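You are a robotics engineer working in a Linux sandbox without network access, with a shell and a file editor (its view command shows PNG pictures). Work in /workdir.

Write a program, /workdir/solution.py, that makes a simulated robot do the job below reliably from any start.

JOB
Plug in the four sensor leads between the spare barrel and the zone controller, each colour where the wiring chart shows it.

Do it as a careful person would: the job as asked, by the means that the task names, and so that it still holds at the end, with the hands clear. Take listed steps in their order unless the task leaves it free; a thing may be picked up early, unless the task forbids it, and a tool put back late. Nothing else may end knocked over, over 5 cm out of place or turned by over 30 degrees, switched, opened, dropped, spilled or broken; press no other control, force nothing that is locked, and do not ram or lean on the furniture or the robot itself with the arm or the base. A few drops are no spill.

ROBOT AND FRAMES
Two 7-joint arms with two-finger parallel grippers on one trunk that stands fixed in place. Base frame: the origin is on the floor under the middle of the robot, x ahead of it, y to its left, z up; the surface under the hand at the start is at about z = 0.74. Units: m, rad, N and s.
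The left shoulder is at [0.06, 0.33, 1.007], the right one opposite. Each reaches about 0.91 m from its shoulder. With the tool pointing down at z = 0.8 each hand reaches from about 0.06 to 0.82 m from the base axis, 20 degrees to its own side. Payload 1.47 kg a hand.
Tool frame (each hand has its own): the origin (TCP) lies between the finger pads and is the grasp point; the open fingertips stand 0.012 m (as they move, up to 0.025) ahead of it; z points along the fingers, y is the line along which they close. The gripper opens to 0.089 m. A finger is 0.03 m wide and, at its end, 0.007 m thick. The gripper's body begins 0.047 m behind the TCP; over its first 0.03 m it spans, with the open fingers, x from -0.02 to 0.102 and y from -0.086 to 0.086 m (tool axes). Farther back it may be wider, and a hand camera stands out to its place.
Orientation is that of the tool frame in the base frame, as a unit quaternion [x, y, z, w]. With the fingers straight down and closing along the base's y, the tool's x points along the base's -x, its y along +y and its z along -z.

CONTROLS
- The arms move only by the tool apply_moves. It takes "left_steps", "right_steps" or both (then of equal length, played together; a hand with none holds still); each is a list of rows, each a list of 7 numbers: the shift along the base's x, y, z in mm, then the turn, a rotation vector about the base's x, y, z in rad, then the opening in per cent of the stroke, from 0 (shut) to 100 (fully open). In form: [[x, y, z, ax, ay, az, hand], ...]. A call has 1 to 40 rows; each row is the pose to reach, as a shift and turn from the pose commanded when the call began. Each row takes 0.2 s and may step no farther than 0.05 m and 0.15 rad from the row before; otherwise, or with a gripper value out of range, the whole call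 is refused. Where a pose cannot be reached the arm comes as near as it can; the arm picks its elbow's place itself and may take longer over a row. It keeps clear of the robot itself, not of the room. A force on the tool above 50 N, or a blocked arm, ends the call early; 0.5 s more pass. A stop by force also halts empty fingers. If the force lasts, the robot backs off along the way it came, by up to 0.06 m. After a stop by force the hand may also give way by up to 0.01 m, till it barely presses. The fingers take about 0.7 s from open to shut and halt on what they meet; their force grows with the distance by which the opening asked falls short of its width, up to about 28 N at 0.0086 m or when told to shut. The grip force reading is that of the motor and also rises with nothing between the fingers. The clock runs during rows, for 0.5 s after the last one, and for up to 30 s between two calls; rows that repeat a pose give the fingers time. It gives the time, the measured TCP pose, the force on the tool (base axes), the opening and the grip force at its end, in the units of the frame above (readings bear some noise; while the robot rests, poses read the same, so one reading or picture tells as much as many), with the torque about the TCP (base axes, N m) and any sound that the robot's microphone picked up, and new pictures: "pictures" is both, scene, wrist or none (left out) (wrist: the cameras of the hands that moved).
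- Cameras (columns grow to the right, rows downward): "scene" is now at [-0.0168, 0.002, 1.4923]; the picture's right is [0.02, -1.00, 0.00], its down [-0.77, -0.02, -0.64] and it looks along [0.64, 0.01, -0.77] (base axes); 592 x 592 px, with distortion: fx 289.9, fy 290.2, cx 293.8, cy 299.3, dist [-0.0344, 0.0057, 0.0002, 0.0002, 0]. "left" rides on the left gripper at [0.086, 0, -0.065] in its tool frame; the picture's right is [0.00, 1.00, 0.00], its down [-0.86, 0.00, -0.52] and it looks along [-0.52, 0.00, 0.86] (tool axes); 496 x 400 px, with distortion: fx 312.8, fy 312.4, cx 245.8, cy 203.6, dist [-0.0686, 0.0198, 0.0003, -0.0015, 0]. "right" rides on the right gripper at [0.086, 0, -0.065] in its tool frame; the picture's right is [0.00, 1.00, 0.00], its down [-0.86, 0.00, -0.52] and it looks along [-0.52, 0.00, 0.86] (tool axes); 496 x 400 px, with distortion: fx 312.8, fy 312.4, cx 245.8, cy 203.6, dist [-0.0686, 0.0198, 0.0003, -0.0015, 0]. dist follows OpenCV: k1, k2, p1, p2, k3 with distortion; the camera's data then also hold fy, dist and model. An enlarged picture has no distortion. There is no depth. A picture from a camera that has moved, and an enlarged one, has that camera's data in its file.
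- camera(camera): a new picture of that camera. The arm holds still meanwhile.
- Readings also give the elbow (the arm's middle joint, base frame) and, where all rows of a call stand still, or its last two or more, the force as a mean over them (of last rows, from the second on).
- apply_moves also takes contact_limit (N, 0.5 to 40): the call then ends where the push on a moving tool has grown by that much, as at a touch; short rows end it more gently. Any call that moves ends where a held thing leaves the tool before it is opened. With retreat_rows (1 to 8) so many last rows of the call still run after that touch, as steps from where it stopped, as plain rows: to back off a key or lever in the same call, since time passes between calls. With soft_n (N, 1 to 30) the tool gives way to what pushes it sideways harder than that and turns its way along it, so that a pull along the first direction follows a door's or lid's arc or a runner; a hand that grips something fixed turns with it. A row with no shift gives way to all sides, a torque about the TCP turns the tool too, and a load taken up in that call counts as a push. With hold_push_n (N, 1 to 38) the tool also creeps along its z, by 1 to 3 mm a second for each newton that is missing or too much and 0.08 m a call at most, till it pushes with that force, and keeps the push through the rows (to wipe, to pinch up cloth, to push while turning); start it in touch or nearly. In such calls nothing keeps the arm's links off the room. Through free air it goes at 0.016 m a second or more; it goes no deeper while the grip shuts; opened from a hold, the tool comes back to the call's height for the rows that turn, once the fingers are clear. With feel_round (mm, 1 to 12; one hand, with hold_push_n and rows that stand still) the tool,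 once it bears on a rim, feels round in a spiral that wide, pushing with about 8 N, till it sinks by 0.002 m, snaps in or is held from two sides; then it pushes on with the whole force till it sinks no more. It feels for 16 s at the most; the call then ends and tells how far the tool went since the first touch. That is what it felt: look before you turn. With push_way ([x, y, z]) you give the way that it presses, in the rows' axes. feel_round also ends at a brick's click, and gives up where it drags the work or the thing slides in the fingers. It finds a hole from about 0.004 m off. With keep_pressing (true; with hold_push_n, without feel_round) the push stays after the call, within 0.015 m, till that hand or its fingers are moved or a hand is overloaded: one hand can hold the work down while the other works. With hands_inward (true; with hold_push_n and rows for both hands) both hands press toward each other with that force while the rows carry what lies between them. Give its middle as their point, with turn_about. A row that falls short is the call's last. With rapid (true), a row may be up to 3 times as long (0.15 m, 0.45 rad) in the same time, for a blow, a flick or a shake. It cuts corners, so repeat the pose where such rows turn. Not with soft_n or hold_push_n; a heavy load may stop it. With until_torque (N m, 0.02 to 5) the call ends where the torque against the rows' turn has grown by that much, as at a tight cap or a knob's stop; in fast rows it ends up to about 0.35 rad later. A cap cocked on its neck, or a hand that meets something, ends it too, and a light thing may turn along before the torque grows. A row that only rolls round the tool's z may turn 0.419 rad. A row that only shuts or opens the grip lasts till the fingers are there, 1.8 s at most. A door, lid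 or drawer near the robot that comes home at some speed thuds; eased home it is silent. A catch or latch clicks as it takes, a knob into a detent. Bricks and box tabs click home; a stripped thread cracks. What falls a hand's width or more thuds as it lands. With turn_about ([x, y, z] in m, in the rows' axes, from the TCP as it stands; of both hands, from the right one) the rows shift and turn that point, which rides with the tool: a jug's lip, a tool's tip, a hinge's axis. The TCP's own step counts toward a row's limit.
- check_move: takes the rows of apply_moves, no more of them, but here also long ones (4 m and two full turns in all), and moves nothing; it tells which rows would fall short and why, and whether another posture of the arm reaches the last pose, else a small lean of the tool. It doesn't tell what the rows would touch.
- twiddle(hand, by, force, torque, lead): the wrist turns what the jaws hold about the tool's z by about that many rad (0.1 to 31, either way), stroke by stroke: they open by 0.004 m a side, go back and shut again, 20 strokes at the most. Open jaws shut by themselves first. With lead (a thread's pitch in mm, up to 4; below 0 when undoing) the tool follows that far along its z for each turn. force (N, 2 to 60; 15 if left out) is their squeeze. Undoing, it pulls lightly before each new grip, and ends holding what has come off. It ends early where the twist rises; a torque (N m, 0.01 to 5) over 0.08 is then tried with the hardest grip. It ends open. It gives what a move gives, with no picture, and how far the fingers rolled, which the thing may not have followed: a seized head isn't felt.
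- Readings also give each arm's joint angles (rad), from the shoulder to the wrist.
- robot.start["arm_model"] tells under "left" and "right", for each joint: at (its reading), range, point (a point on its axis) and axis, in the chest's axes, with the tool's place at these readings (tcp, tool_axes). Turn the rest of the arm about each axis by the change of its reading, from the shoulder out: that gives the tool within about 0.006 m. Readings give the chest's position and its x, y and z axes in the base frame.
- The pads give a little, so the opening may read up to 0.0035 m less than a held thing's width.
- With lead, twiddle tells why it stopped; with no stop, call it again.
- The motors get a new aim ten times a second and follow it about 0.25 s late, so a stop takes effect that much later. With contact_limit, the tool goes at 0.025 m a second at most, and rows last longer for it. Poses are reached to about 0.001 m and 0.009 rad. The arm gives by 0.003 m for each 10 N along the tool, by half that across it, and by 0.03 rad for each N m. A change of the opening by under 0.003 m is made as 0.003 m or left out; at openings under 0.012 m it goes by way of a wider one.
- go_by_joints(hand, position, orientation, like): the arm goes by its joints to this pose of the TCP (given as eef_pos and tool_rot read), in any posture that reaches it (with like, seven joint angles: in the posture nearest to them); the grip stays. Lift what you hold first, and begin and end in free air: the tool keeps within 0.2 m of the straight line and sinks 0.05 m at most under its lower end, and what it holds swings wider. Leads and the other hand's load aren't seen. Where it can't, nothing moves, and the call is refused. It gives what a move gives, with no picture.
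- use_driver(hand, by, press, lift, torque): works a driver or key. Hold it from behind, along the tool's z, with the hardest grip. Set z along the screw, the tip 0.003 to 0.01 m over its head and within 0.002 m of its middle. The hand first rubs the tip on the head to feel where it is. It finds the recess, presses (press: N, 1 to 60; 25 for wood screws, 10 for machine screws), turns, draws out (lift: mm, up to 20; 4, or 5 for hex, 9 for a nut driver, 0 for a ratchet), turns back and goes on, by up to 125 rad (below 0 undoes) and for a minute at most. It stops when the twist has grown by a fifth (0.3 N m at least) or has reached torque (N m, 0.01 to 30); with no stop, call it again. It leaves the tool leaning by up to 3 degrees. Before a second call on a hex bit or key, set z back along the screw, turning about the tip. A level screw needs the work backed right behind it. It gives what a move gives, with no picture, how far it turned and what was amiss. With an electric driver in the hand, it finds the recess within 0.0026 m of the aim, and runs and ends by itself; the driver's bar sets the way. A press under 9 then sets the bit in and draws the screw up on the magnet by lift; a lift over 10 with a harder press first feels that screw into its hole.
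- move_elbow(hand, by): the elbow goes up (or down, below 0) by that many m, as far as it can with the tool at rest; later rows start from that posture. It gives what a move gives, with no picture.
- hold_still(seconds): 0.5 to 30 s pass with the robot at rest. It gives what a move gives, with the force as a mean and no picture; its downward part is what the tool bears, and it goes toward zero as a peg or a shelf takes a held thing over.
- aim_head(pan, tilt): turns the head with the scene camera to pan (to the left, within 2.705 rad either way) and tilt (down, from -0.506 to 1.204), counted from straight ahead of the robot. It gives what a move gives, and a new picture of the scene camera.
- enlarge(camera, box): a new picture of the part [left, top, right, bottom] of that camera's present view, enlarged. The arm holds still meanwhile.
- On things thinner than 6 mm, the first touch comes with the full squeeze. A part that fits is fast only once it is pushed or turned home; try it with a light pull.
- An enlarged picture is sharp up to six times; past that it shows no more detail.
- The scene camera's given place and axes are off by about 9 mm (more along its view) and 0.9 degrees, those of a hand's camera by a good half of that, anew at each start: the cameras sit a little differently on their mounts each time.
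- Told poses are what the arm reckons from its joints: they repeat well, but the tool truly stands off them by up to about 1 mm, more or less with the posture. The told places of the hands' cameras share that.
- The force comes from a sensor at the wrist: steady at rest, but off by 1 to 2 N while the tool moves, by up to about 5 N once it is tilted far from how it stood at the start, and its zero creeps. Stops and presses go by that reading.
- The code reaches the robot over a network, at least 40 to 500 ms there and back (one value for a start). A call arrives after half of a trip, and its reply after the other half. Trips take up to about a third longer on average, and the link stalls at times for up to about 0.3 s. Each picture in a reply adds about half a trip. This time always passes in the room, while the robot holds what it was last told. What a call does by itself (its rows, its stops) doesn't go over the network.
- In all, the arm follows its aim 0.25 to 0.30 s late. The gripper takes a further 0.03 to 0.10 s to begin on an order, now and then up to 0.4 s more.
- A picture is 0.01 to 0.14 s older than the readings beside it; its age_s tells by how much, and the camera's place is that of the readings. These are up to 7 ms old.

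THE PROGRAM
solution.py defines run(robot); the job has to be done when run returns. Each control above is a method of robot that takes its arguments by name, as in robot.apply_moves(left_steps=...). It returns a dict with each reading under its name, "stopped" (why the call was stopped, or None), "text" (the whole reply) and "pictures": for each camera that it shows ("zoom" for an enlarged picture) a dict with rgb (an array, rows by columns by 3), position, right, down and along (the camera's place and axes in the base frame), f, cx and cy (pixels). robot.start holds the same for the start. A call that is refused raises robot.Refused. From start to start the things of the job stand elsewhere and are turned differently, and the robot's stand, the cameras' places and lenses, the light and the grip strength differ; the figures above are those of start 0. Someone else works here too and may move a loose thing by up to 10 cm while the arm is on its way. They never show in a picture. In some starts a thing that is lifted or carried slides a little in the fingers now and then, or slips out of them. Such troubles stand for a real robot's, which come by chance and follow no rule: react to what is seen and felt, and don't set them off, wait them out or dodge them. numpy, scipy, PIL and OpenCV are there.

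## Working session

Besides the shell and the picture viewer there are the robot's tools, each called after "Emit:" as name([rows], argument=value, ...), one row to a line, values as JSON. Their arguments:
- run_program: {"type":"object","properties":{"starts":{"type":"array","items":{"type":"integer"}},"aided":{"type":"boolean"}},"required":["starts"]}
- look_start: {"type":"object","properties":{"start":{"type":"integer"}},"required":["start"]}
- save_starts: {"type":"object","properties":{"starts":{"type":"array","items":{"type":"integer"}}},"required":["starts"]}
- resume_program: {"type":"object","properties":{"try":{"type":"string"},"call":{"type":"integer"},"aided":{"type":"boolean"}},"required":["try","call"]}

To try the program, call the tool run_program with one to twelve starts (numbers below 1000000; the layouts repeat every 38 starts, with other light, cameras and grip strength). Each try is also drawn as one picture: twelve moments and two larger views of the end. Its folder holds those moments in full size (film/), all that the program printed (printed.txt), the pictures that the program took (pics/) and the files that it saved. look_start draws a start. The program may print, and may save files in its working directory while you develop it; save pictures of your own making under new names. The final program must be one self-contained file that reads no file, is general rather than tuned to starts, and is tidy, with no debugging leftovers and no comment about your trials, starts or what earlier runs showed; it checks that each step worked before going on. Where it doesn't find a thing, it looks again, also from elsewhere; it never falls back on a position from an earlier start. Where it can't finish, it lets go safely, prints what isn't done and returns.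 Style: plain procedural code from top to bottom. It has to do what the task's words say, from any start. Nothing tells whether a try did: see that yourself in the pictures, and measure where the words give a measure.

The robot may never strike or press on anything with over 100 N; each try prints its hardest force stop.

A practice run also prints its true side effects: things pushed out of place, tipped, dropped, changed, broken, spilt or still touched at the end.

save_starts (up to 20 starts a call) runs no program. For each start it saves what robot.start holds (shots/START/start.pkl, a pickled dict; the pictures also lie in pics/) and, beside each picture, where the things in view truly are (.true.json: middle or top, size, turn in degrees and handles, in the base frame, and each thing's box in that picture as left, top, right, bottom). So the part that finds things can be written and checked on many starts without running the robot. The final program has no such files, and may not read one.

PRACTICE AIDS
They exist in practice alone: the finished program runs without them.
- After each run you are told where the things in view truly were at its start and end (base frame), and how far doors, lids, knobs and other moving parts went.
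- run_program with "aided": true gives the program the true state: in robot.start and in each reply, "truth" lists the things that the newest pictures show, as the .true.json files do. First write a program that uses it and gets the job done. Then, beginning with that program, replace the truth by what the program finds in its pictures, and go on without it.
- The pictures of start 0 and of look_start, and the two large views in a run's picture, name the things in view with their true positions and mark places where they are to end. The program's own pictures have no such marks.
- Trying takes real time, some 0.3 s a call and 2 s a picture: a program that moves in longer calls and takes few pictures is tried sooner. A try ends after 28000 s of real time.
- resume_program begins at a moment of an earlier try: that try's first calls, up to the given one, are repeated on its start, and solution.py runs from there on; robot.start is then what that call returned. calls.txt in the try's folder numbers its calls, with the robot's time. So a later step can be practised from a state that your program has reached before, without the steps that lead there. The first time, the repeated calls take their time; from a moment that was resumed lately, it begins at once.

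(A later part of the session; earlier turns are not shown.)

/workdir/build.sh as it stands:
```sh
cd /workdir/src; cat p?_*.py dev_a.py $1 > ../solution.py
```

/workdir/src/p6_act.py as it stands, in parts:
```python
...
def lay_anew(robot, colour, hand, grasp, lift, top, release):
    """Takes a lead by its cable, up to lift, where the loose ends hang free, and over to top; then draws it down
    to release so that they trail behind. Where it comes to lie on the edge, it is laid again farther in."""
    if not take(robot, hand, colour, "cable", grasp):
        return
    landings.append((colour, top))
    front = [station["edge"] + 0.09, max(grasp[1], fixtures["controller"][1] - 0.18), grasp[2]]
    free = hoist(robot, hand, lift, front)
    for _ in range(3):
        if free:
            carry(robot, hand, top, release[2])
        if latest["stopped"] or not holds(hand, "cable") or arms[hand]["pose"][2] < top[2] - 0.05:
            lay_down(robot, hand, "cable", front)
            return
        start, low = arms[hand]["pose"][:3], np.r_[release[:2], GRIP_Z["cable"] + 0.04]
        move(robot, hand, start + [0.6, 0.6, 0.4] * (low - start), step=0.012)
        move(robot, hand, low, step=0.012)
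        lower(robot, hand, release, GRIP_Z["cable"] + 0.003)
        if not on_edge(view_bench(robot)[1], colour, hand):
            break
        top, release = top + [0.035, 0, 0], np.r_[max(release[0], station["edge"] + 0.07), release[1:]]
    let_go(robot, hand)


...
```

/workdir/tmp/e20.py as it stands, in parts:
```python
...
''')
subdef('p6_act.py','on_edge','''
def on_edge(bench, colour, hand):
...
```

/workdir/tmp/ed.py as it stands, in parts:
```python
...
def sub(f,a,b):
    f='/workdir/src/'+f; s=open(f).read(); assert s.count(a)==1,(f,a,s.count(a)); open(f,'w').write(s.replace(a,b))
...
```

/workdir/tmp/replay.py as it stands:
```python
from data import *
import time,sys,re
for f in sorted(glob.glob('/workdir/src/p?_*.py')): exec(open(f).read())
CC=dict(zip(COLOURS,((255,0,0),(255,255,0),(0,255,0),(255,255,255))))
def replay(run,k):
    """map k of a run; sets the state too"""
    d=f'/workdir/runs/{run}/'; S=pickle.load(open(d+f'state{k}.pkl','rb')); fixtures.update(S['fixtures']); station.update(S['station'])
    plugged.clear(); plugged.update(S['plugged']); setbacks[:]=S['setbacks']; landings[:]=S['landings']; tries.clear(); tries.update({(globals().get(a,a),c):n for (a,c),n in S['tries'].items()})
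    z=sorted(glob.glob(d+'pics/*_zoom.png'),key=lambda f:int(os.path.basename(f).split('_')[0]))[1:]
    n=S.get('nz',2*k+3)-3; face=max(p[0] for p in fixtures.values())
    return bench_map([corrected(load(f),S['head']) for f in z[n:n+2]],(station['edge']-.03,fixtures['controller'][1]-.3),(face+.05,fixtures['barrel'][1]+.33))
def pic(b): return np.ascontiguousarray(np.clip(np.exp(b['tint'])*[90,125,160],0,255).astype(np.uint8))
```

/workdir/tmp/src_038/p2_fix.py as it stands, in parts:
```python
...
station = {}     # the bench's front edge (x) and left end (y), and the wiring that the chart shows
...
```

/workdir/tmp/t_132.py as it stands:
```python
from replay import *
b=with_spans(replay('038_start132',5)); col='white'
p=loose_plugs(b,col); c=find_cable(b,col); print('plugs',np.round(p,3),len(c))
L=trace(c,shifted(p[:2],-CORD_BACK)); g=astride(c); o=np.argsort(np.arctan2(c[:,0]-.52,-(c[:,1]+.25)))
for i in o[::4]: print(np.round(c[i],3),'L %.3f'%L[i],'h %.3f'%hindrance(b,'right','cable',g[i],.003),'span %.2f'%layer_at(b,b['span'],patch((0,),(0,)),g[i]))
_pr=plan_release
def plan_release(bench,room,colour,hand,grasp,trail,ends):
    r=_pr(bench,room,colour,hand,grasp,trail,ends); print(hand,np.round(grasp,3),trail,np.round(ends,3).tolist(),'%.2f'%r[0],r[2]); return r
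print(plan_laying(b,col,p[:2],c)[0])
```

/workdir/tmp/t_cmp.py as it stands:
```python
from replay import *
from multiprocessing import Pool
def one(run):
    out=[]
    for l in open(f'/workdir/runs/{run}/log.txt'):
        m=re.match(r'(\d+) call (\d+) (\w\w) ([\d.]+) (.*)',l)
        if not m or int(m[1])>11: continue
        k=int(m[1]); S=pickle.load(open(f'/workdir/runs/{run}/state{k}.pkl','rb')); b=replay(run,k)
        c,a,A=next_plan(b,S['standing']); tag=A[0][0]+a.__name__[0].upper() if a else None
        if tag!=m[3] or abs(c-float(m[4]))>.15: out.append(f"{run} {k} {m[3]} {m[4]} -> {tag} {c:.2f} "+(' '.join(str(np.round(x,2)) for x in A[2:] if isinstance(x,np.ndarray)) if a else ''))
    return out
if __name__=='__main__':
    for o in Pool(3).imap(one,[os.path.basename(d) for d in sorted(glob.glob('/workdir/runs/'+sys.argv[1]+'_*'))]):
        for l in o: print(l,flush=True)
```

```bash
cd /workdir/tmp; cat t_lays.py; cat ../runs/038_start132/log.txt | cut -c1-220 | tail -60
```

```text
from replay import *
from multiprocessing import Pool
def one(run):
    d=f'/workdir/runs/{run}/'; out=[]; blocks=[]
    for l in open(d+'log.txt'):
        m=re.match(r'(\d+) call (\d+) (\w)(\w) ([\d.]+) (\w+) \(([^)]*)\) \(([^)]*)\) \(([^)]*)\)',l)
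        if re.match(r'\d+ call',l): blocks.append([m,[]])
        elif blocks: blocks[-1][1].append(l)
    z=sorted(glob.glob(d+'pics/*_zoom.png'),key=lambda f:int(os.path.basename(f).split('_')[0]))[1:]
    for m,rest in blocks:
        if not m or m[4]!='L' or not any('on_edge' in r for r in rest): continue
        k=int(m[1]); S=pickle.load(open(d+f'state{k}.pkl','rb')); b=replay(run,k); col=[c for c in COLOURS if c[0]==m[3]][0]
        p=loose_plugs(b,col)[:2]; c=find_cable(b,col); p=p[distance(p[:,None],c).min(1)<.1]; g,top,rel=[np.array(m[i].split(),float) for i in (7,8,9)]
        i=distance(g,c).argmin(); T=trace(c,shifted(p,-CORD_BACK)) if len(p) else np.zeros(len(c)); E=distance(shifted(p,-CORD_BACK)[:,None],c).min(0) if len(p) else T
        n=S['nz']-1; face=max(q[0] for q in fixtures.values())
        h=bench_map([corrected(load(f),S['head']) for f in z[n:n+2]],(station['edge']-.03,fixtures['controller'][1]-.3),(face+.05,fixtures['barrel'][1]+.33))
        q=loose_plugs(h,col)[:2]; r=np.r_[rel[:2],bearing(rel,top)]
        out.append(f"{run[1:3]}/{run[9:]:3} {k}{m[3]} n{len(p)} Tm{T.max():.2f} T{T[i]:.2f} E{E[i]:.2f} r{rel[0]-station['edge']:.2f} "+' '.join('(%.2f %.2f e%.2f)'%(*in_frame(x,r),x[0]-station['edge']) for x in q))
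    return out
if __name__=='__main__':
    for o in Pool(2).imap(one,[os.path.basename(d) for a in sys.argv[1:] for d in sorted(glob.glob('/workdir/runs/'+a+'_*'))]):
        for l in o: print(l,flush=True)
0 call 18 gR 1.98 left (0.534 0.224 -0)
    19 l  [0.5038, 0.2241, 0.8501] -0 -20 0 o 0.0 
    22 l cont3 [0.5345, 0.2238, 0.7681] -0 -20 0 o 0.0  STOP row 10
    24 l  [0.4596, 0.2245, 0.8503] -0 -20 0 o 0.0 
    26 l  [0.4189, 0.2831, 0.901] 0 -20 1 o 0.0221  left hand out of reach, approached as far as the arm can: row 5 (row 5: joint 1, 7 at its end (1 is at the shoulder); short by 0.024 m and 0.017 rad)
    27 l  [0.4146, 0.2891, 0.9065] 1 -20 1 o 0.0221  left hand out of reach, approached as far as the arm can: row 1 (row 1: joint 1, 7 at its end (1 is at the shoulder); short by 0.023 m and 0.035 rad)
    28 l  [0.4152, 0.2866, 1.0026] 1 -19 1 o 0.0221  left hand out of reach, approached as far as the arm can: row 4 (row 4: joint 1, 7 at its end (1 is at the shoulder); short by 0.019 m and 0.017 rad)
    29 by joints left []
1 call 31 gL 1.68 left (0.488 0.283 -5) (0.416 -0.141 1) (0.443 0.163 -5)
    37 l cont3 [0.4929, 0.287, 0.7654] -4 0 0 o 0.0221  STOP row 10
    38 l  [0.4929, 0.2869, 0.7654] -4 0 0 o 0.0036 
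    42 l  [0.4305, 0.0397, 0.9798] -5 -0 -0 o 0.0033 
    43 l  [0.4436, 0.165, 0.8049] -5 0 0 o 0.0033 
  on_edge False 1836 0 0.127
2 call 53 gC 1.39 left(0.370 -0.060 274) right(0.462 -0.073 -104) (0.250 -0.030 274)
    60 l cont3 [0.3694, -0.0608, 0.7667] -84 -6 -0 o 0.0221  STOP row 10
    61 l  [0.3694, -0.0609, 0.7668] -84 -6 -0 o 0.0132 
    74 r  [0.4595, -0.0754, 0.7667] -72 -6 -0 o 0.0129 
    81 l  [0.508, 0.11, 0.8224] -0 -6 -0 o 0.0129 
    82 l cont3 [0.5234, 0.1103, 0.8223] -0 -6 -0 o 0.0129  STOP row 13
  press 82 l True 4/2 5/3 7/3 8/4 10/6 11/9 12/9 14/9* 15/11 15/15 15/1 | yz 0.7,0.1 0.6,0.5 0.9,0.3
    96 r  [0.5085, -0.2829, 0.7982] -0 -6 -0 o 0.0129 
    97 r cont3 [0.5222, -0.2836, 0.7981] -0 -6 -0 o 0.0129  STOP row 12
  press 97 r True 2/2 4/5 4/6 6/5 7/7 8/10 9/13 9/15 9/16 12/16 13/16* 13/19 14/23 13/0 | yz 0.3,-0.1 -0.1,-0.2 0.1,-0.2
    117 by joints right []
3 call 119 rC 1.26 right(0.362 0.056 -101) left(0.319 0.065 261) (0.467 0.056 -101)
    126 r  [0.3622, 0.0574, 0.7668] -98 -6 -0 o 0.0129 
    137 l  [0.3176, 0.0643, 0.7669] -104 -6 -0 o 0.0129 
    144 r  [0.5091, -0.168, 0.7989] -0 -6 -0 o 0.0129 
    145 r cont3 [0.5241, -0.1672, 0.7986] -0 -6 -0 o 0.0129  STOP row 13
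  press 145 r True 4/3 6/3 7/4 8/7 8/9 9/10 11/10 13/11* 13/14 13/18 13/1 | yz 0.5,0.3 0.3,0.5 0.5,0.2
    159 l  [0.5083, 0.2408, 0.822] -0 -6 0 o 0.0129 
  press 160 l True 2/5 5/4 6/7 8/6 9/8 9/11 10/15 10/16 11/19 15/16* 15/19 15/23 15/1 | yz 0.2,-0.6 1.0,-0.2 1.0,-0.1
    179 by joints left []
    181 by joints right []
4 call 183 yC 1.46 left(0.365 -0.169 113) right(0.325 -0.189 -248) (0.470 -0.154 113)
    190 l  [0.3642, -0.1662, 0.7671] 111 -6 0 o 0.0129 
    201 r  [0.324, -0.1835, 0.7669] 115 -6 -0 o 0.0129 
    208 l  [0.5084, 0.1755, 0.8229] -1 -6 0 o 0.0129 
    209 l cont3 [0.5223, 0.1767, 0.8223] -1 -6 0 o 0.0129  STOP row 12
  press 209 l True 3/1 4/3 5/4 7/4 7/6 9/9 9/11 11/12 13/13* 14/14 14/15 14/1 | yz 1.1,-0.3 1.2,-0.2 0.9,-0.1
    224 r  [0.5087, -0.1097, 0.7979] -0 -6 -0 o 0.0129 
  press 225 r True 4/1 5/4 7/4 8/5 9/7 10/11 11/12 11/14 13/13 15/13* 15/18 15/21 15/1 | yz 0.7,-0.5 0.7,-0.1 0.5,-0.1
    244 by joints left []
    246 by joints right []
5 call 248 wL 1.35 right (0.487 -0.348 -283) (0.352 -0.001 1) (0.277 -0.333 -193)
    256 r  [0.4906, -0.3518, 0.7658] 78 -0 0 o 0.0033 
    260 r  [0.3066, -0.2013, 0.9939] 168 0 0 o 0.0033 
    261 r  [0.2769, -0.3337, 0.8052] 167 0 0 o 0.0033 
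  on_edge False 1053 0 0.080
    267 r  [0.2768, -0.3334, 0.8497] 168 0 0 o 0.0221  heard: thud
    268 r  [0.2873, -0.3906, 0.94] 168 0 0 o 0.0221  heard: thud, thud
6 call 272 END []
7 call 275 END []
8 call 278 END []
9 call 281 END []
{'barrel': array([ 0.5595,  0.142 , -0.5   ]), 'controller': array([ 0.56 , -0.197, -0.25 ])} {'edge': np.float64(0.23600000000000004), 'end': np.float64(0.322), 'wiring': {'red': {'barrel': 0, 'controller': 1}, 'yellow'
```

```bash
cd /workdir/tmp; cat > e21.py <<'EOF'
from ed import *
sub('p6_act.py','''    for _ in range(3):
        if free:''','''    for inset in (0.11, 0.15, 0.15):
        if free:''')
sub('p6_act.py','''np.r_[max(release[0], station["edge"] + 0.07), release[1:]]''','''np.r_[max(release[0], station["edge"] + inset), release[1:]]''')
EOF
python e21.py; cat lays.txt | head -130
```

```text
33/56  1g n2 Tm0.24 T0.24 E0.23 r0.22 (0.24 -0.05 e0.14) (0.25 0.04 e0.22)
33/57  0g n2 Tm0.24 T0.24 E0.22 r0.24 (0.22 -0.05 e0.15) (0.26 0.03 e0.22)
33/57  4w n2 Tm0.24 T0.24 E0.23 r0.25 (0.24 -0.04 e0.13) (0.23 0.02 e0.18)
33/58  0g n2 Tm0.24 T0.14 E0.14 r0.24 (0.26 -0.01 e0.22) (0.11 -0.10 e0.13)
33/58  5w n2 Tm0.16 T0.14 E0.13 r0.04 (0.13 -0.07 e0.13) (0.26 0.01 e0.08)
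33/59  1w n2 Tm0.33 T0.21 E0.21 r0.19 (0.19 -0.08 e0.12) (0.27 0.01 e0.21)
33/59  2g n2 Tm0.25 T0.24 E0.22 r0.13 (0.27 -0.01 e0.10) (0.20 0.06 e0.17)
33/61  1y n2 Tm0.25 T0.23 E0.22 r0.10 (0.26 0.03 e0.07) (0.21 -0.05 e0.14)
33/61  3w n2 Tm0.25 T0.25 E0.22 r0.07 (0.25 0.04 e0.11) (0.22 -0.04 e0.18)
33/61  4w n2 Tm0.25 T0.23 E0.22 r0.12 (0.25 0.04 e0.08) (0.21 -0.05 e0.16)
33/62  0w n2 Tm0.24 T0.22 E0.21 r0.20 (0.25 0.04 e0.11) (0.21 -0.06 e0.21)
33/62  3g n2 Tm0.24 T0.23 E0.22 r0.10 (0.27 -0.01 e0.11) (0.21 0.05 e0.17)
33/63  0w n2 Tm0.24 T0.24 E0.23 r0.09 (0.24 0.04 e0.15) (0.25 -0.04 e0.22)
33/63  1r n2 Tm0.24 T0.22 E0.22 r0.17 (0.28 -0.01 e0.12) (0.19 0.06 e0.20)
33/63  3y n2 Tm0.24 T0.21 E0.21 r0.19 (0.17 0.05 e0.09) (0.21 -0.03 e0.16)
33/63  7g n2 Tm0.24 T0.23 E0.23 r0.19 (0.22 -0.05 e0.07) (0.26 0.02 e0.13)
33/64  1g n2 Tm0.25 T0.23 E0.23 r0.11 (0.20 -0.06 e0.13) (0.27 0.01 e0.22)
33/68  1w n2 Tm0.27 T0.21 E0.20 r0.26 (0.28 -0.02 e0.20) (0.19 0.08 e0.13)
33/68  3g n2 Tm0.25 T0.23 E0.23 r0.16 (0.26 -0.02 e0.16) (0.23 0.02 e0.21)
33/70  2w n2 Tm0.25 T0.23 E0.23 r0.11 (0.25 0.03 e0.12) (0.22 -0.05 e0.19)
33/70  4g n2 Tm0.27 T0.25 E0.22 r0.06 (0.21 -0.06 e0.04) (0.26 0.00 e0.12)
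33/71  1g n2 Tm0.25 T0.23 E0.23 r0.24 (0.19 -0.05 e0.13) (0.27 0.01 e0.17)
33/71  2g n2 Tm0.25 T0.23 E0.19 r0.22 (0.22 -0.05 e0.15) (0.27 0.01 e0.20)
33/71  7w n2 Tm0.24 T0.23 E0.22 r0.24 (0.25 -0.03 e0.14) (0.22 0.05 e0.09)
33/73  0w n2 Tm0.24 T0.23 E0.23 r0.17 (0.26 -0.02 e0.18) (0.22 0.07 e0.09)
33/73  2y n2 Tm0.25 T0.21 E0.18 r0.22 (0.18 0.06 e0.12)
33/73  3w n1 Tm0.43 T0.24 E0.22 r0.17 (0.23 0.05 e0.09)
33/73  4g n2 Tm0.33 T0.26 E0.23 r0.14 (0.26 0.01 e0.17) (0.21 -0.05 e0.11)
33/73  5g n2 Tm0.25 T0.24 E0.21 r0.23 (0.22 -0.05 e0.09) (0.25 0.03 e0.15)
33/73  7y n2 Tm0.26 T0.21 E0.16 r0.21 (0.15 0.07 e0.09)
33/73  8w n1 Tm0.49 T0.21 E0.20 r0.26 (0.20 0.07 e0.10) (0.26 -0.03 e0.15)
33/73  10y n1 Tm0.47 T0.16 E0.16 r0.19 (0.30 -0.02 e0.19) (0.15 0.08 e0.10)
35/38  2w n2 Tm0.25 T0.25 E0.23 r0.06 (0.23 0.05 e0.10) (0.24 -0.03 e0.18)
35/38  5g n2 Tm0.25 T0.23 E0.22 r0.17 (0.20 -0.06 e0.06) (0.27 0.01 e0.12)
35/43  7g n2 Tm0.24 T0.22 E0.22 r0.18 (0.20 -0.06 e0.10) (0.27 0.01 e0.16)
35/43  10w n2 Tm0.25 T0.25 E0.23 r0.07 (0.24 -0.04 e0.17) (0.24 0.04 e0.09)
35/45  0w n2 Tm0.24 T0.23 E0.22 r0.19 (0.26 0.02 e0.12) (0.21 -0.05 e0.21)
35/45  4g n2 Tm0.24 T0.22 E0.21 r0.26 (0.21 -0.05 e0.16) (0.27 0.02 e0.22)
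35/45  6w n2 Tm0.24 T0.24 E0.20 r0.24 (0.25 -0.03 e0.21) (0.23 0.05 e0.14)
35/45  7w n2 Tm0.25 T0.24 E0.22 r0.25 (0.08 -0.11 e0.34)
35/49  6w n2 Tm0.27 T0.23 E0.18 r0.18 (0.18 0.08 e0.21) (0.27 -0.01 e0.11)
35/55  0w n2 Tm0.25 T0.23 E0.23 r0.18 (0.26 0.03 e0.13) (0.20 -0.05 e0.21)
35/55  2g n2 Tm1.66 T0.24 E0.23 r0.24 (0.26 -0.03 e0.14) (0.22 0.05 e0.24)
35/55  6y n2 Tm0.24 T0.22 E0.22 r0.14 (0.19 0.06 e0.07) (0.27 -0.00 e0.13)
35/60  0r n2 Tm0.25 T0.24 E0.23 r0.09 (0.24 -0.04 e0.10) (0.26 0.03 e0.18)
35/60  2g n2 Tm0.26 T0.23 E0.22 r0.10 (0.25 -0.03 e0.09) (0.22 0.05 e0.17)
35/60  4w n2 Tm0.22 T0.21 E0.21 r0.06 (0.26 0.03 e0.09) (0.20 -0.05 e0.16)
35/66  2g n2 Tm0.25 T0.23 E0.23 r0.13 (0.26 0.02 e0.17) (0.21 -0.05 e0.10)
35/66  3g n2 Tm0.25 T0.24 E0.21 r0.20 (0.24 0.05 e0.15) (0.24 -0.04 e0.25)
35/67  0w n2 Tm0.25 T0.25 E0.24 r0.25 (0.25 0.04 e0.11) (0.24 -0.04 e0.19)
35/67  3g n2 Tm0.25 T0.23 E0.23 r0.20 (0.20 -0.06 e0.13) (0.26 0.01 e0.20)
35/74  2g n2 Tm0.24 T0.20 E0.20 r0.22 (0.28 0.01 e0.14) (0.19 -0.07 e0.09)
35/74  4y n2 Tm0.24 T0.22 E0.21 r0.06 (0.21 -0.05 e0.17) (0.26 0.01 e0.13)
35/75  1g n2 Tm0.25 T0.21 E0.21 r0.20 (0.27 0.01 e0.14) (0.19 -0.05 e0.22)
35/75  5w n2 Tm0.24 T0.24 E0.23 r0.05 (0.25 0.03 e0.11) (0.23 -0.05 e0.18)
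35/78  1g n2 Tm0.27 T0.21 E0.17 r0.25 (0.29 0.01 e0.16) (0.15 -0.08 e0.11)
35/78  5w n1 Tm0.34 T0.25 E0.14 r0.07 (0.18 -0.12 e0.23)
35/78  6w n1 Tm0.27 T0.25 E0.24 r0.21 (0.22 0.02 e0.11) (0.18 -0.05 e0.19)
35/94  1g n2 Tm0.25 T0.25 E0.23 r0.21 (0.25 -0.04 e0.14) (0.24 0.04 e0.22)
35/94  5w n2 Tm0.29 T0.23 E0.21 r0.03 (0.21 0.05 e0.07) (0.25 -0.03 e0.17)
38/111 3g n2 Tm0.24 T0.22 E0.22 r0.07 (0.27 0.01 e0.23) (0.21 -0.06 e0.14)
38/116 0g n2 Tm0.27 T0.21 E0.17 r0.23 (0.28 0.03 e0.16) (0.13 -0.04 e0.14)
38/116 4w n2 Tm0.72 T0.23 E0.19 r0.07 (0.23 0.02 e0.10) (0.21 -0.05 e0.16)
38/132 1g n2 Tm0.24 T0.24 E0.23 r0.21 (0.24 -0.05 e0.14) (0.24 0.04 e0.22)
38/132 5w n1 Tm0.51 T0.34 E0.23 r0.04 (0.30 -0.03 e0.14)
38/54  0r n2 Tm0.25 T0.24 E0.23 r0.20 (0.26 0.02 e0.16) (0.19 -0.05 e0.11)
38/54  1r n2 Tm0.25 T0.25 E0.19 r0.20 (0.24 -0.06 e0.09) (0.25 0.04 e0.19)
38/54  4w n2 Tm0.26 T0.24 E0.23 r0.09 (0.24 -0.04 e0.18) (0.26 0.03 e0.12)
38/72  3w n2 Tm0.25 T0.25 E0.22 r0.27 (0.24 0.03 e0.10) (0.24 -0.04 e0.16)
38/72  5g n2 Tm0.25 T0.23 E0.23 r0.04 (0.21 -0.05 e0.06) (0.27 0.01 e0.14)
38/82  0w n2 Tm0.26 T0.25 E0.24 r0.22 (0.25 0.04 e0.15) (0.25 -0.03 e0.22)
38/82  2g n2 Tm0.25 T0.23 E0.22 r0.12 (0.26 -0.01 e0.11) (0.21 0.04 e0.16)
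38/82  4r n2 Tm0.25 T0.22 E0.22 r0.09 (0.27 -0.01 e0.10) (0.20 0.05 e0.15)
38/82  6y n2 Tm0.24 T0.24 E0.20 r0.10 (0.21 0.05 e0.07) (0.24 -0.03 e0.15)
38/83  0w n2 Tm0.24 T0.23 E0.22 r0.08 (0.22 -0.05 e0.24) (0.26 0.02 e0.18)
38/83  4g n2 Tm0.24 T0.22 E0.21 r0.21 (0.21 -0.05 e0.09) (0.26 0.02 e0.15)
38/91  1g n2 Tm0.24 T0.22 E0.22 r0.17 (0.20 -0.06 e0.10) (0.27 0.01 e0.16)
38/91  4w n2 Tm0.26 T0.21 E0.14 r0.05 (0.53 0.19 e-0.00)
38/91  5w n2 Tm0.23 T0.23 E0.16 r0.08 (0.16 0.04 e0.06) (0.18 -0.03 e0.14)
38/91  6w n2 Tm0.24 T0.24 E0.17 r0.05 (0.19 -0.02 e0.14) (0.16 0.02 e0.09)
38/91  7w n2 Tm0.23 T0.21 E0.16 r0.06 (0.14 -0.04 e0.12) (0.17 0.04 e0.04)
38/93  0g n2 Tm0.25 T0.23 E0.23 r0.27 (0.27 0.01 e0.19) (0.21 -0.06 e0.15)
38/93  1w n2 Tm0.25 T0.22 E0.22 r0.18 (0.27 -0.02 e0.17) (0.20 0.05 e0.24)
38/93  2g n2 Tm0.24 T0.22 E0.22 r0.21 (0.20 -0.07 e0.09) (0.27 0.01 e0.14)
38/93  5w n2 Tm0.25 T0.23 E0.21 r0.11 (0.26 0.01 e0.17) (0.20 -0.07 e0.08)
38/93  7y n2 Tm0.15 T0.13 E0.13 r0.04 (0.30 0.06 e0.06)
38/96  0g n2 Tm0.24 T0.13 E0.13 r0.27 (0.10 -0.10 e0.15) (0.24 0.01 e0.21)
38/96  4g n2 Tm0.19 T0.04 E0.04 r0.27 (0.02 0.06 e0.20)
38/96  9w n2 Tm0.24 T0.22 E0.21 r0.19 (0.26 0.01 e0.13) (0.22 -0.04 e0.10)
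38/96  10w n2 Tm0.25 T0.23 E0.22 r0.26 (0.25 0.02 e0.16) (0.20 -0.06 e0.11)
38/98  0w n2 Tm0.22 T0.21 E0.21 r0.19 (0.26 0.03 e0.09) (0.20 -0.05 e0.18)
38/98  2r n2 Tm0.25 T0.22 E0.22 r0.19 (0.21 0.05 e0.09)
38/98  4g n2 Tm0.27 T0.23 E0.22 r0.08 (0.25 -0.03 e0.09) (0.22 0.04 e0.16)
38/99  1w n2 Tm0.25 T0.22 E0.22 r0.09 (0.26 0.02 e0.13) (0.19 -0.07 e0.20)
```

```bash
cd /workdir/tmp; cut -c1-200 ../runs/038_start99/log.txt | grep -v press; ls ../runs/038_start99/ ../runs/038_start99/film
```

```text
0 call 18 gC 1.95 left(0.333 -0.006 252) right(0.374 -0.022 -108) (0.243 0.054 252)
    26 l  [0.3378, -0.0034, 0.7672] -107 -6 -0 o 0.0128 
    36 r  [0.3778, -0.0244, 0.7672] -100 -6 -0 o 0.0128 
    43 l  [0.4572, 0.0605, 0.8226] -1 -6 0 o 0.0128 
    44 l cont3 [0.4692, 0.0609, 0.822] -1 -6 0 o 0.0128  STOP row 11
    61 r  [0.457, -0.335, 0.7981] -0 -6 -0 o 0.0128 
1 call 81 wL 1.95 right (0.347 -0.433 -113) (0.347 0.176 1) (0.272 -0.148 -193)
    86 r cont3 [0.3478, -0.4275, 0.7654] -116 -0 -0 o 0.0225  STOP row 10
    87 r  [0.3478, -0.4275, 0.7655] -116 -0 -0 o 0.0032 
    91 r  [0.3022, -0.019, 0.9943] 167 -0 -0 o 0.0032 
    92 r  [0.2716, -0.1485, 0.8057] 167 -0 -0 o 0.0032 
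  on_edge False 1746 0 0.058
2 call 103 wC 1.51 right(0.307 0.104 -278) left(0.382 0.015 83) (0.202 -0.016 -278)
    111 r  [0.3147, 0.1064, 0.7671] 82 -6 -0 o 0.0128 
    124 l  [0.3871, 0.0231, 0.7668] 58 -6 0 o 0.0128 
    131 r  [0.4573, -0.277, 0.7983] -0 -6 -0 o 0.0128 
    147 l  [0.4569, -0.0065, 0.8219] -1 -6 0 o 0.0128 
    148 l cont3 [0.4714, -0.0057, 0.8216] -1 -6 0 o 0.0128  STOP row 11
3 call 169 rC 1.02 right(0.270 0.021 -67) left(0.228 0.007 292) (0.465 0.111 -67)
    176 r  [0.2763, 0.021, 0.767] -68 -6 -0 o 0.0128 
    190 l  [0.239, 0.0101, 0.767] -94 -6 0 o 0.0128 
    197 r  [0.458, -0.2192, 0.7983] -0 -6 -0 o 0.0128 
    198 r cont3 [0.4719, -0.2186, 0.7981] -0 -6 -0 o 0.0128  STOP row 12
    215 l  [0.4578, 0.1921, 0.8218] -0 -6 0 o 0.0128 
    233 by joints left []
4 call 235 yC 0.87 left(0.326 -0.242 108) right(0.271 -0.241 -270) (0.431 -0.197 108)
    242 l  [0.3314, -0.2359, 0.7672] 115 -6 -0 o 0.0128 
    256 r  [0.2783, -0.2274, 0.7674] 124 -6 0 o 0.0128 
    263 l  [0.4575, 0.1262, 0.8228] -0 -6 -0 o 0.0128 
    264 l cont3 [0.4721, 0.1266, 0.8222] 0 -6 -0 o 0.0128  STOP row 12
    281 r  [0.4577, -0.1607, 0.7988] -0 -6 0 o 0.0128 
    303 by joints right []
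5 call 305 END []
{'barrel': array([ 0.509,  0.093, -0.5  ]), 'controller': array([ 0.509, -0.248, -0.25 ])} {'edge': np.float64(0.1790000000000001), 'end': np.float64(0.277), 'wiring': {'red': {'barrel': 0, 'controlle
../runs/038_start99/:
calls.txt
film
film.png
log.txt
maps.png
pics
press.pkl
printed.txt
solution.py
state0.pkl
state1.pkl
state2.pkl
state3.pkl
state4.pkl
state5.pkl

../runs/038_start99/film:
00_0s.png
01_22s.png
02_53s.png
03_78s.png
04_113s.png
05_141s.png
06_214s.png
07_276s.png
08_342s.png
09_424s.png
10_528s.png
11_643s.png
```

```bash
cd /workdir/tmp; time python t_132.py | tail -12; time python t_cmp.py 038
```

```text
[ 0.534 -0.408 27.562] L 0.437 h 0.004 span 0.00
[ 0.544 -0.402 48.152] L 0.449 h inf span 0.00
[ 0.549 -0.392 64.539] L 0.459 h 0.000 span 0.00
[ 0.553 -0.38  77.101] L 0.472 h inf span 0.00
[ 0.555 -0.364 87.687] L 0.488 h inf span 0.00
[ 0.555 -0.348 88.204] L 0.504 h inf span 0.00
[ 0.521 -0.248 79.701] L 0.232 h inf span 0.50
[ 0.536 -0.156 95.3  ] L 0.065 h inf span 0.78
[ 0.522 -0.236 85.202] L 0.220 h inf span 0.36
[  0.532  -0.136 119.729] L 0.051 h inf span 0.90
[  0.521  -0.217 103.264] L 0.201 h inf span 0.33
0.398283513534865
038_start132 5 wL 1.35 -> wL 1.20 [  0.51  -0.41 -10.88] [ 0.44 -0.31  1.12] [ 0.39 -0.07  1.09] [  0.33  -0.37 -10.88]
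038_start93 3 gC 2.33 -> gC 2.55 
038_start93 7 yL 1.45 -> yC 1.51 
real	0m1.212s
user	0m1.278s
sys	0m0.073s

real	1m23.730s
user	2m43.085s
sys	0m0.626s
```

```bash
cd /workdir/runs/038_start99; python -c "
from PIL import Image
import glob
fs=sorted(glob.glob('film/*.png')); print(Image.open(fs[0]).size)
print(sorted(glob.glob('pics/*.png'))[:60])
"; sed -n 75,104p calls.txt | cut -c1-150
```

```text
(640, 400)
['pics/000_left.png', 'pics/000_right.png', 'pics/000_scene.png', 'pics/003_scene.png', 'pics/006_left.png', 'pics/008_left.png', 'pics/014_right.png', 'pics/016_right.png', 'pics/020_zoom.png', 'pics/021_zoom.png', 'pics/022_zoom.png', 'pics/028_left.png', 'pics/042_right.png', 'pics/101_zoom.png', 'pics/102_zoom.png', 'pics/104_right.png', 'pics/120_zoom.png', 'pics/121_zoom.png', 'pics/128_zoom.png', 'pics/129_zoom.png', 'pics/134_right.png', 'pics/145_left.png', 'pics/148_left.png', 'pics/201_zoom.png', 'pics/202_zoom.png', 'pics/206_right.png', 'pics/218_left.png', 'pics/221_left.png', 'pics/273_zoom.png', 'pics/274_zoom.png', 'pics/277_left.png', 'pics/289_right.png', 'pics/292_right.png', 'pics/347_zoom.png', 'pics/348_zoom.png']
75 152.7 s apply_moves
76 153.7 s apply_moves
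77 155.1 s apply_moves
78 157.7 s apply_moves
79 160.1 s apply_moves
80 160.1 s enlarge
81 160.3 s enlarge
82 167.3 s apply_moves
83 167.4 s camera
84 168.5 s apply_moves
85 171.8 s apply_moves
86 174.6 s apply_moves
87 176.0 s apply_moves
88 180.0 s apply_moves
89 193.1 s apply_moves
90 214.5 s apply_moves
91 219.1 s apply_moves
92 223.8 s apply_moves
93 225.2 s apply_moves
94 227.8 s apply_moves
95 227.9 s enlarge
96 228.1 s enlarge
97 229.5 s apply_moves
98 231.3 s apply_moves
99 233.4 s apply_moves
100 236.8 s apply_moves
101 240.2 s apply_moves
102 240.3 s enlarge
103 240.5 s enlarge
104 246.9 s apply_moves
```

```bash
cd /workdir/runs/038_start99; python -c "
from PIL import Image
fs=['pics/021_zoom.png','pics/101_zoom.png','pics/104_right.png','pics/120_zoom.png','pics/128_zoom.png','pics/201_zoom.png']
M=Image.new('RGB',(1500,900))
for k,f in enumerate(fs):
    i=Image.open(f).convert('RGB'); i.thumbnail((500,450)); M.paste(i,(k%3*500,k//3*450))
M.save('/workdir/tmp/v99.png')
"
```

```text
(no output)
```

View /workdir/tmp/v99.png

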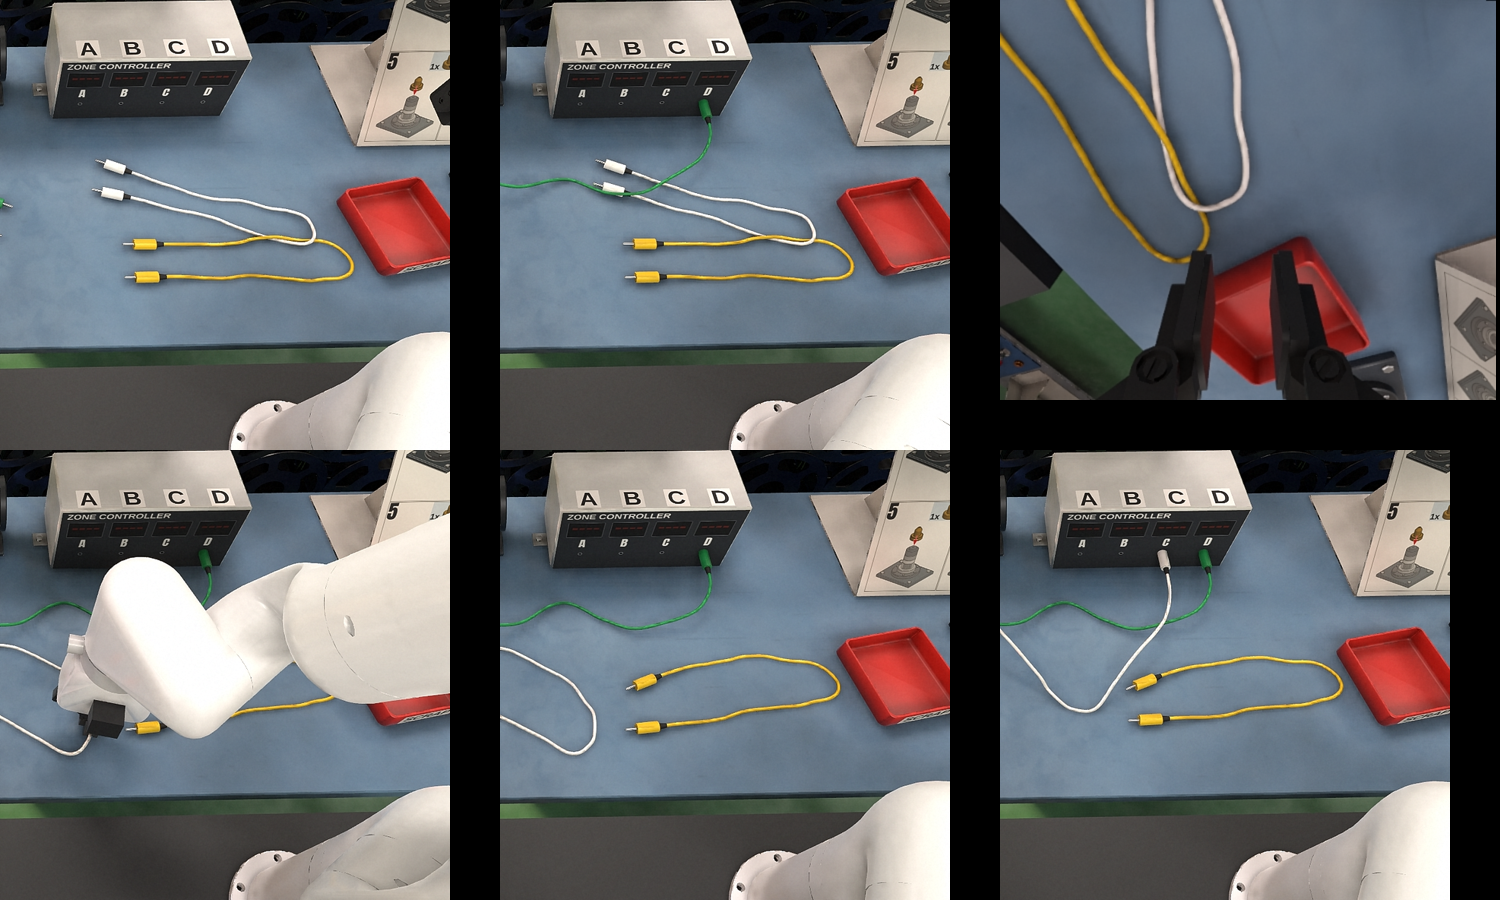

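```bash
cd /workdir/runs/038_start99; python -c "
from PIL import Image
fs=['pics/273_zoom.png','pics/277_left.png','pics/289_right.png','pics/292_right.png','pics/347_zoom.png','film/10_528s.png']
M=Image.new('RGB',(1500,900))
for k,f in enumerate(fs):
    i=Image.open(f).convert('RGB'); i.thumbnail((500,450)); M.paste(i,(k%3*500,k//3*450))
M.save('/workdir/tmp/v99.png')
"; sed -n 235,268p calls.txt | cut -c1-150 | tr '\n' ';'
```

```text
235 506.2 s enlarge;236 510.9 s apply_moves;237 515.5 s apply_moves;238 515.6 s camera;239 516.8 s apply_moves;240 520.1 s apply_moves;241 522.7 s apply_moves;242 523.7 s apply_moves;243 527.6 s apply_moves;244 527.7 s check_move;245 532.6 s apply_moves;246 537.2 s apply_moves;247 541.7 s apply_moves;248 544.3 s apply_moves;249 544.4 s camera;250 544.6 s check_move;251 546.6 s apply_moves;252 546.7 s camera;253 547.9 s apply_moves;254 551.2 s apply_moves;255 553.8 s apply_moves;256 554.8 s apply_moves;257 558.7 s apply_moves;258 572.9 s apply_moves;259 576.0 s apply_moves;260 579.1 s apply_moves;261 582.7 s apply_moves;262 584.8 s apply_moves;263 586.6 s apply_moves;264 589.5 s apply_moves;265 590.7 s apply_moves;266 592.0 s apply_moves;267 593.2 s apply_moves;268 594.4 s apply_moves;
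```

View /workdir/tmp/v99.png

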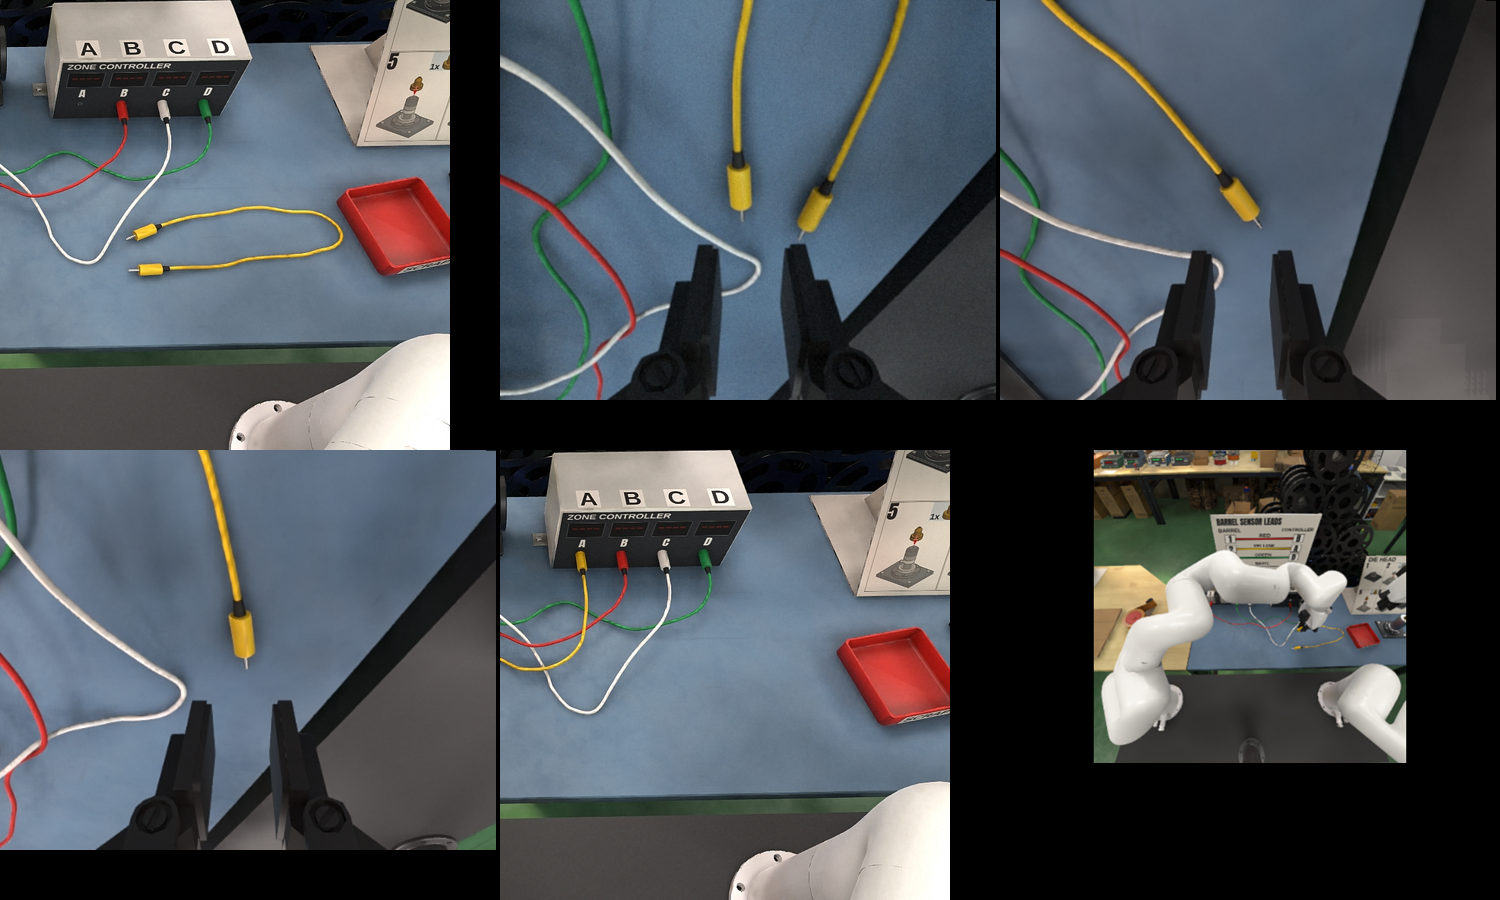

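```bash
cd /workdir/tmp; cat t_tray.py; cat > t_tray2.py <<'EOF'
import glob,os,sys,cv2,numpy as np,json
for d in sorted(glob.glob('/workdir/runs/'+sys.argv[1]+'_*')):
    z=sorted(glob.glob(d+'/pics/*_zoom.png'),key=lambda f:int(os.path.basename(f).split('_')[0]))[1:][::2]
    out=[];m0=None
    for f in z:
        im=cv2.imread(f).astype(float); m=np.uint8((im[...,2]>2*im[...,1]+10)&(im[...,2]>2*im[...,0]+10)); m=cv2.morphologyEx(m,cv2.MORPH_OPEN,np.ones((21,21)))
        if m0 is None: m0=m
        if m.shape==m0.shape: out.append('%s:%d'%(os.path.basename(f)[:-9],100*(m!=m0).sum()/max(m0.sum(),1)))
    print(os.path.basename(d),m0.sum(),*out)
EOF
python t_tray2.py 038
```

```text
from replay import *
rows=[]
for run in ('038_start99','038_start98','038_start116'):
    L=[l.strip() for l in open(f'/workdir/runs/{run}/log.txt') if re.match(r'\d+ call',l)]; prev=None; ims=[]
    for k,l in enumerate(L):
        b=replay(run,k); t=b['tint']; m=(t[...,0]-t[...,1]>.9)&(b['points'][...,1]<fixtures['controller'][1]-.2); m=cv2.morphologyEx(np.uint8(m),cv2.MORPH_OPEN,disc(9))>0
        c=b['points'][m][:,:2]; c=np.array([c[:,0].mean(),c[:,1].max()])
        im=pic(b)[::-1,::-1][:,-420:].copy()
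        if prev is not None and np.linalg.norm(c-prev[0])>.0015: print(run,np.round(prev[0],3),np.round(c,3),L[k-1][:130]); ims=ims or [prev[1],im]
        prev=c,im
    rows+= [i[:400] for i in ims]
cv2.imwrite('vtray.png',np.hstack(rows[:4])[...,::-1])
038_start111 9257 021:0 043:2 052:3 131:2 150:3 159:2 232:3 315:7 384:3
038_start116 11090 021:0 044:4 054:0 131:0 208:0 278:1 296:100 305:5 381:5
038_start132 6915 021:0 039:2 061:1 068:2 147:3 218:3 288:3 307:100 315:2 318:127 321:69 324:11
038_start54 11430 021:0 043:1 051:1 073:1 081:1 154:1 225:1 243:79 249:1 323:1 397:1
038_start72 10877 021:0 103:4 177:0 189:0 210:5 221:0 293:0 312:4 319:0 389:5
038_start82 10947 020:0 043:1 051:0 125:4 143:1 151:0 223:4 241:1 249:0 317:0 334:1 341:1 407:0
038_start83 9629 021:0 044:100 054:2 129:2 142:6 154:2 173:2 182:1 250:2 323:1 387:2
038_start91 9829 021:0 110:0 131:1 139:1 226:1 294:1 312:66 320:52 326:0 345:100 352:1 370:100 378:1 395:100 401:1 464:0
038_start93 11890 020:0 042:1 052:1 074:1 082:1 103:89 109:0 174:1 246:2 264:1 270:2 338:2 354:100 362:92 370:91 376:1 442:2
038_start96 10073 021:0 043:1 051:0 132:0 145:0 158:0 177:0 186:0 275:0 357:1 391:0 463:0 481:1 488:0 505:3 512:1 578:0
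038_start98 10737 021:0 043:17 052:16 130:16 149:16 156:16 228:16 246:17 254:17 326:17 394:17
038_start99 12432 021:0 101:0 120:100 128:0 201:1 273:0 347:0
```

```bash
cd /workdir/runs/038_start98; cat printed.txt | head -20; ls pics | head -20 | tr '\n' ' '; head -8 log.txt | cut -c1-160; python -c "
from PIL import Image
import glob
fs=['pics/021_zoom.png',sorted(glob.glob('pics/02[3-9]_right.png'))[-1],'pics/052_zoom.png']
M=Image.new('RGB',(1500,500))
for k,f in enumerate(fs):
    i=Image.open(f).convert('RGB'); i.thumbnail((500,500)); M.paste(i,(k%3*500,k//3*450))
M.save('/workdir/tmp/v99.png')
"
```

```text
8 wL wC rL rC gL gC yC 773.5
000_left.json 000_left.png 000_right.json 000_right.png 000_scene.json 000_scene.png 003_scene.json 003_scene.png 006_left.json 006_left.png 008_left.json 008_left.png 014_right.json 014_right.png 016_right.json 016_right.png 020_zoom.json 020_zoom.png 021_zoom.json 021_zoom.png 0 call 18 wL 2.35 right (0.551 -0.416 -144) (0.426 0.117 1) (0.521 -0.206 -164)
    25 r  [0.5523, -0.4192, 0.7652] -148 -0 0 o 0.0035 
    29 r  [0.4834, -0.0769, 0.9944] -164 -0 -0 o 0.0026 
    30 r  [0.5212, -0.2061, 0.8058] -164 -0 -0 o 0.0026 
  on_edge False 1826 0 0.029
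1 call 41 wC 2.02 right(0.423 0.021 -248) left(0.519 -0.011 113) (0.348 -0.069 -248)
    49 r  [0.4232, 0.0234, 0.7674] 110 -6 -0 o 0.0128 
    62 l  [0.5152, -0.0044, 0.7671] 90 -6 0 o 0.0128 
```

View /workdir/tmp/v99.png

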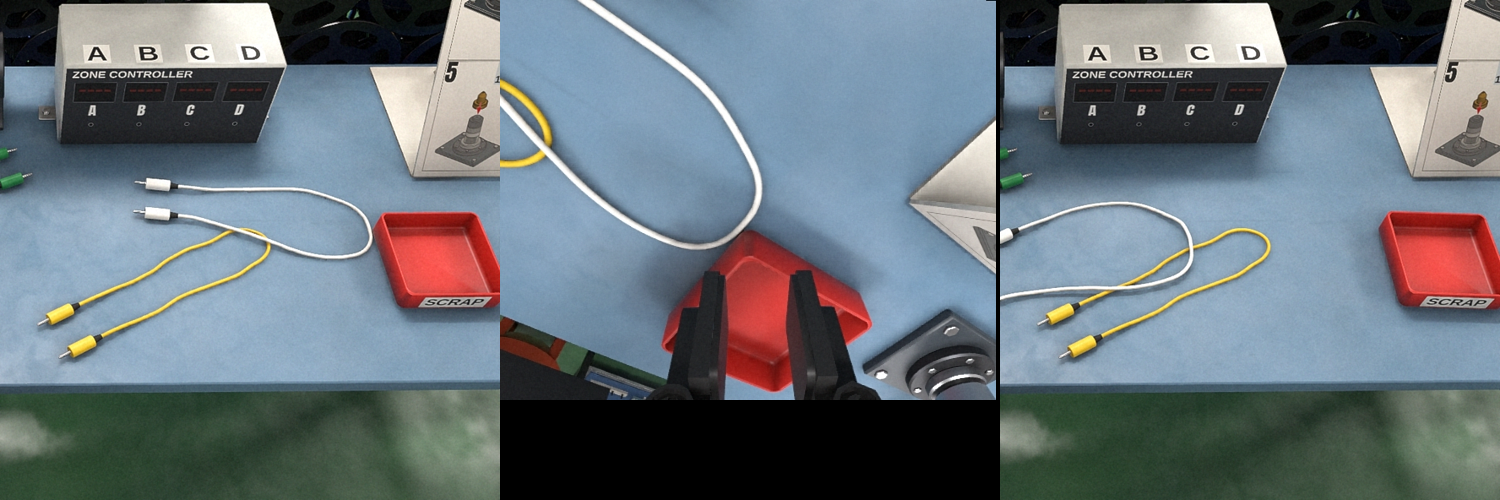

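```bash
cd /workdir; ./build.sh; cp -r src tmp/src_039; awk 'length>136' src/p?_*.py; python -m py_compile solution.py
```

```text
(no output)
```

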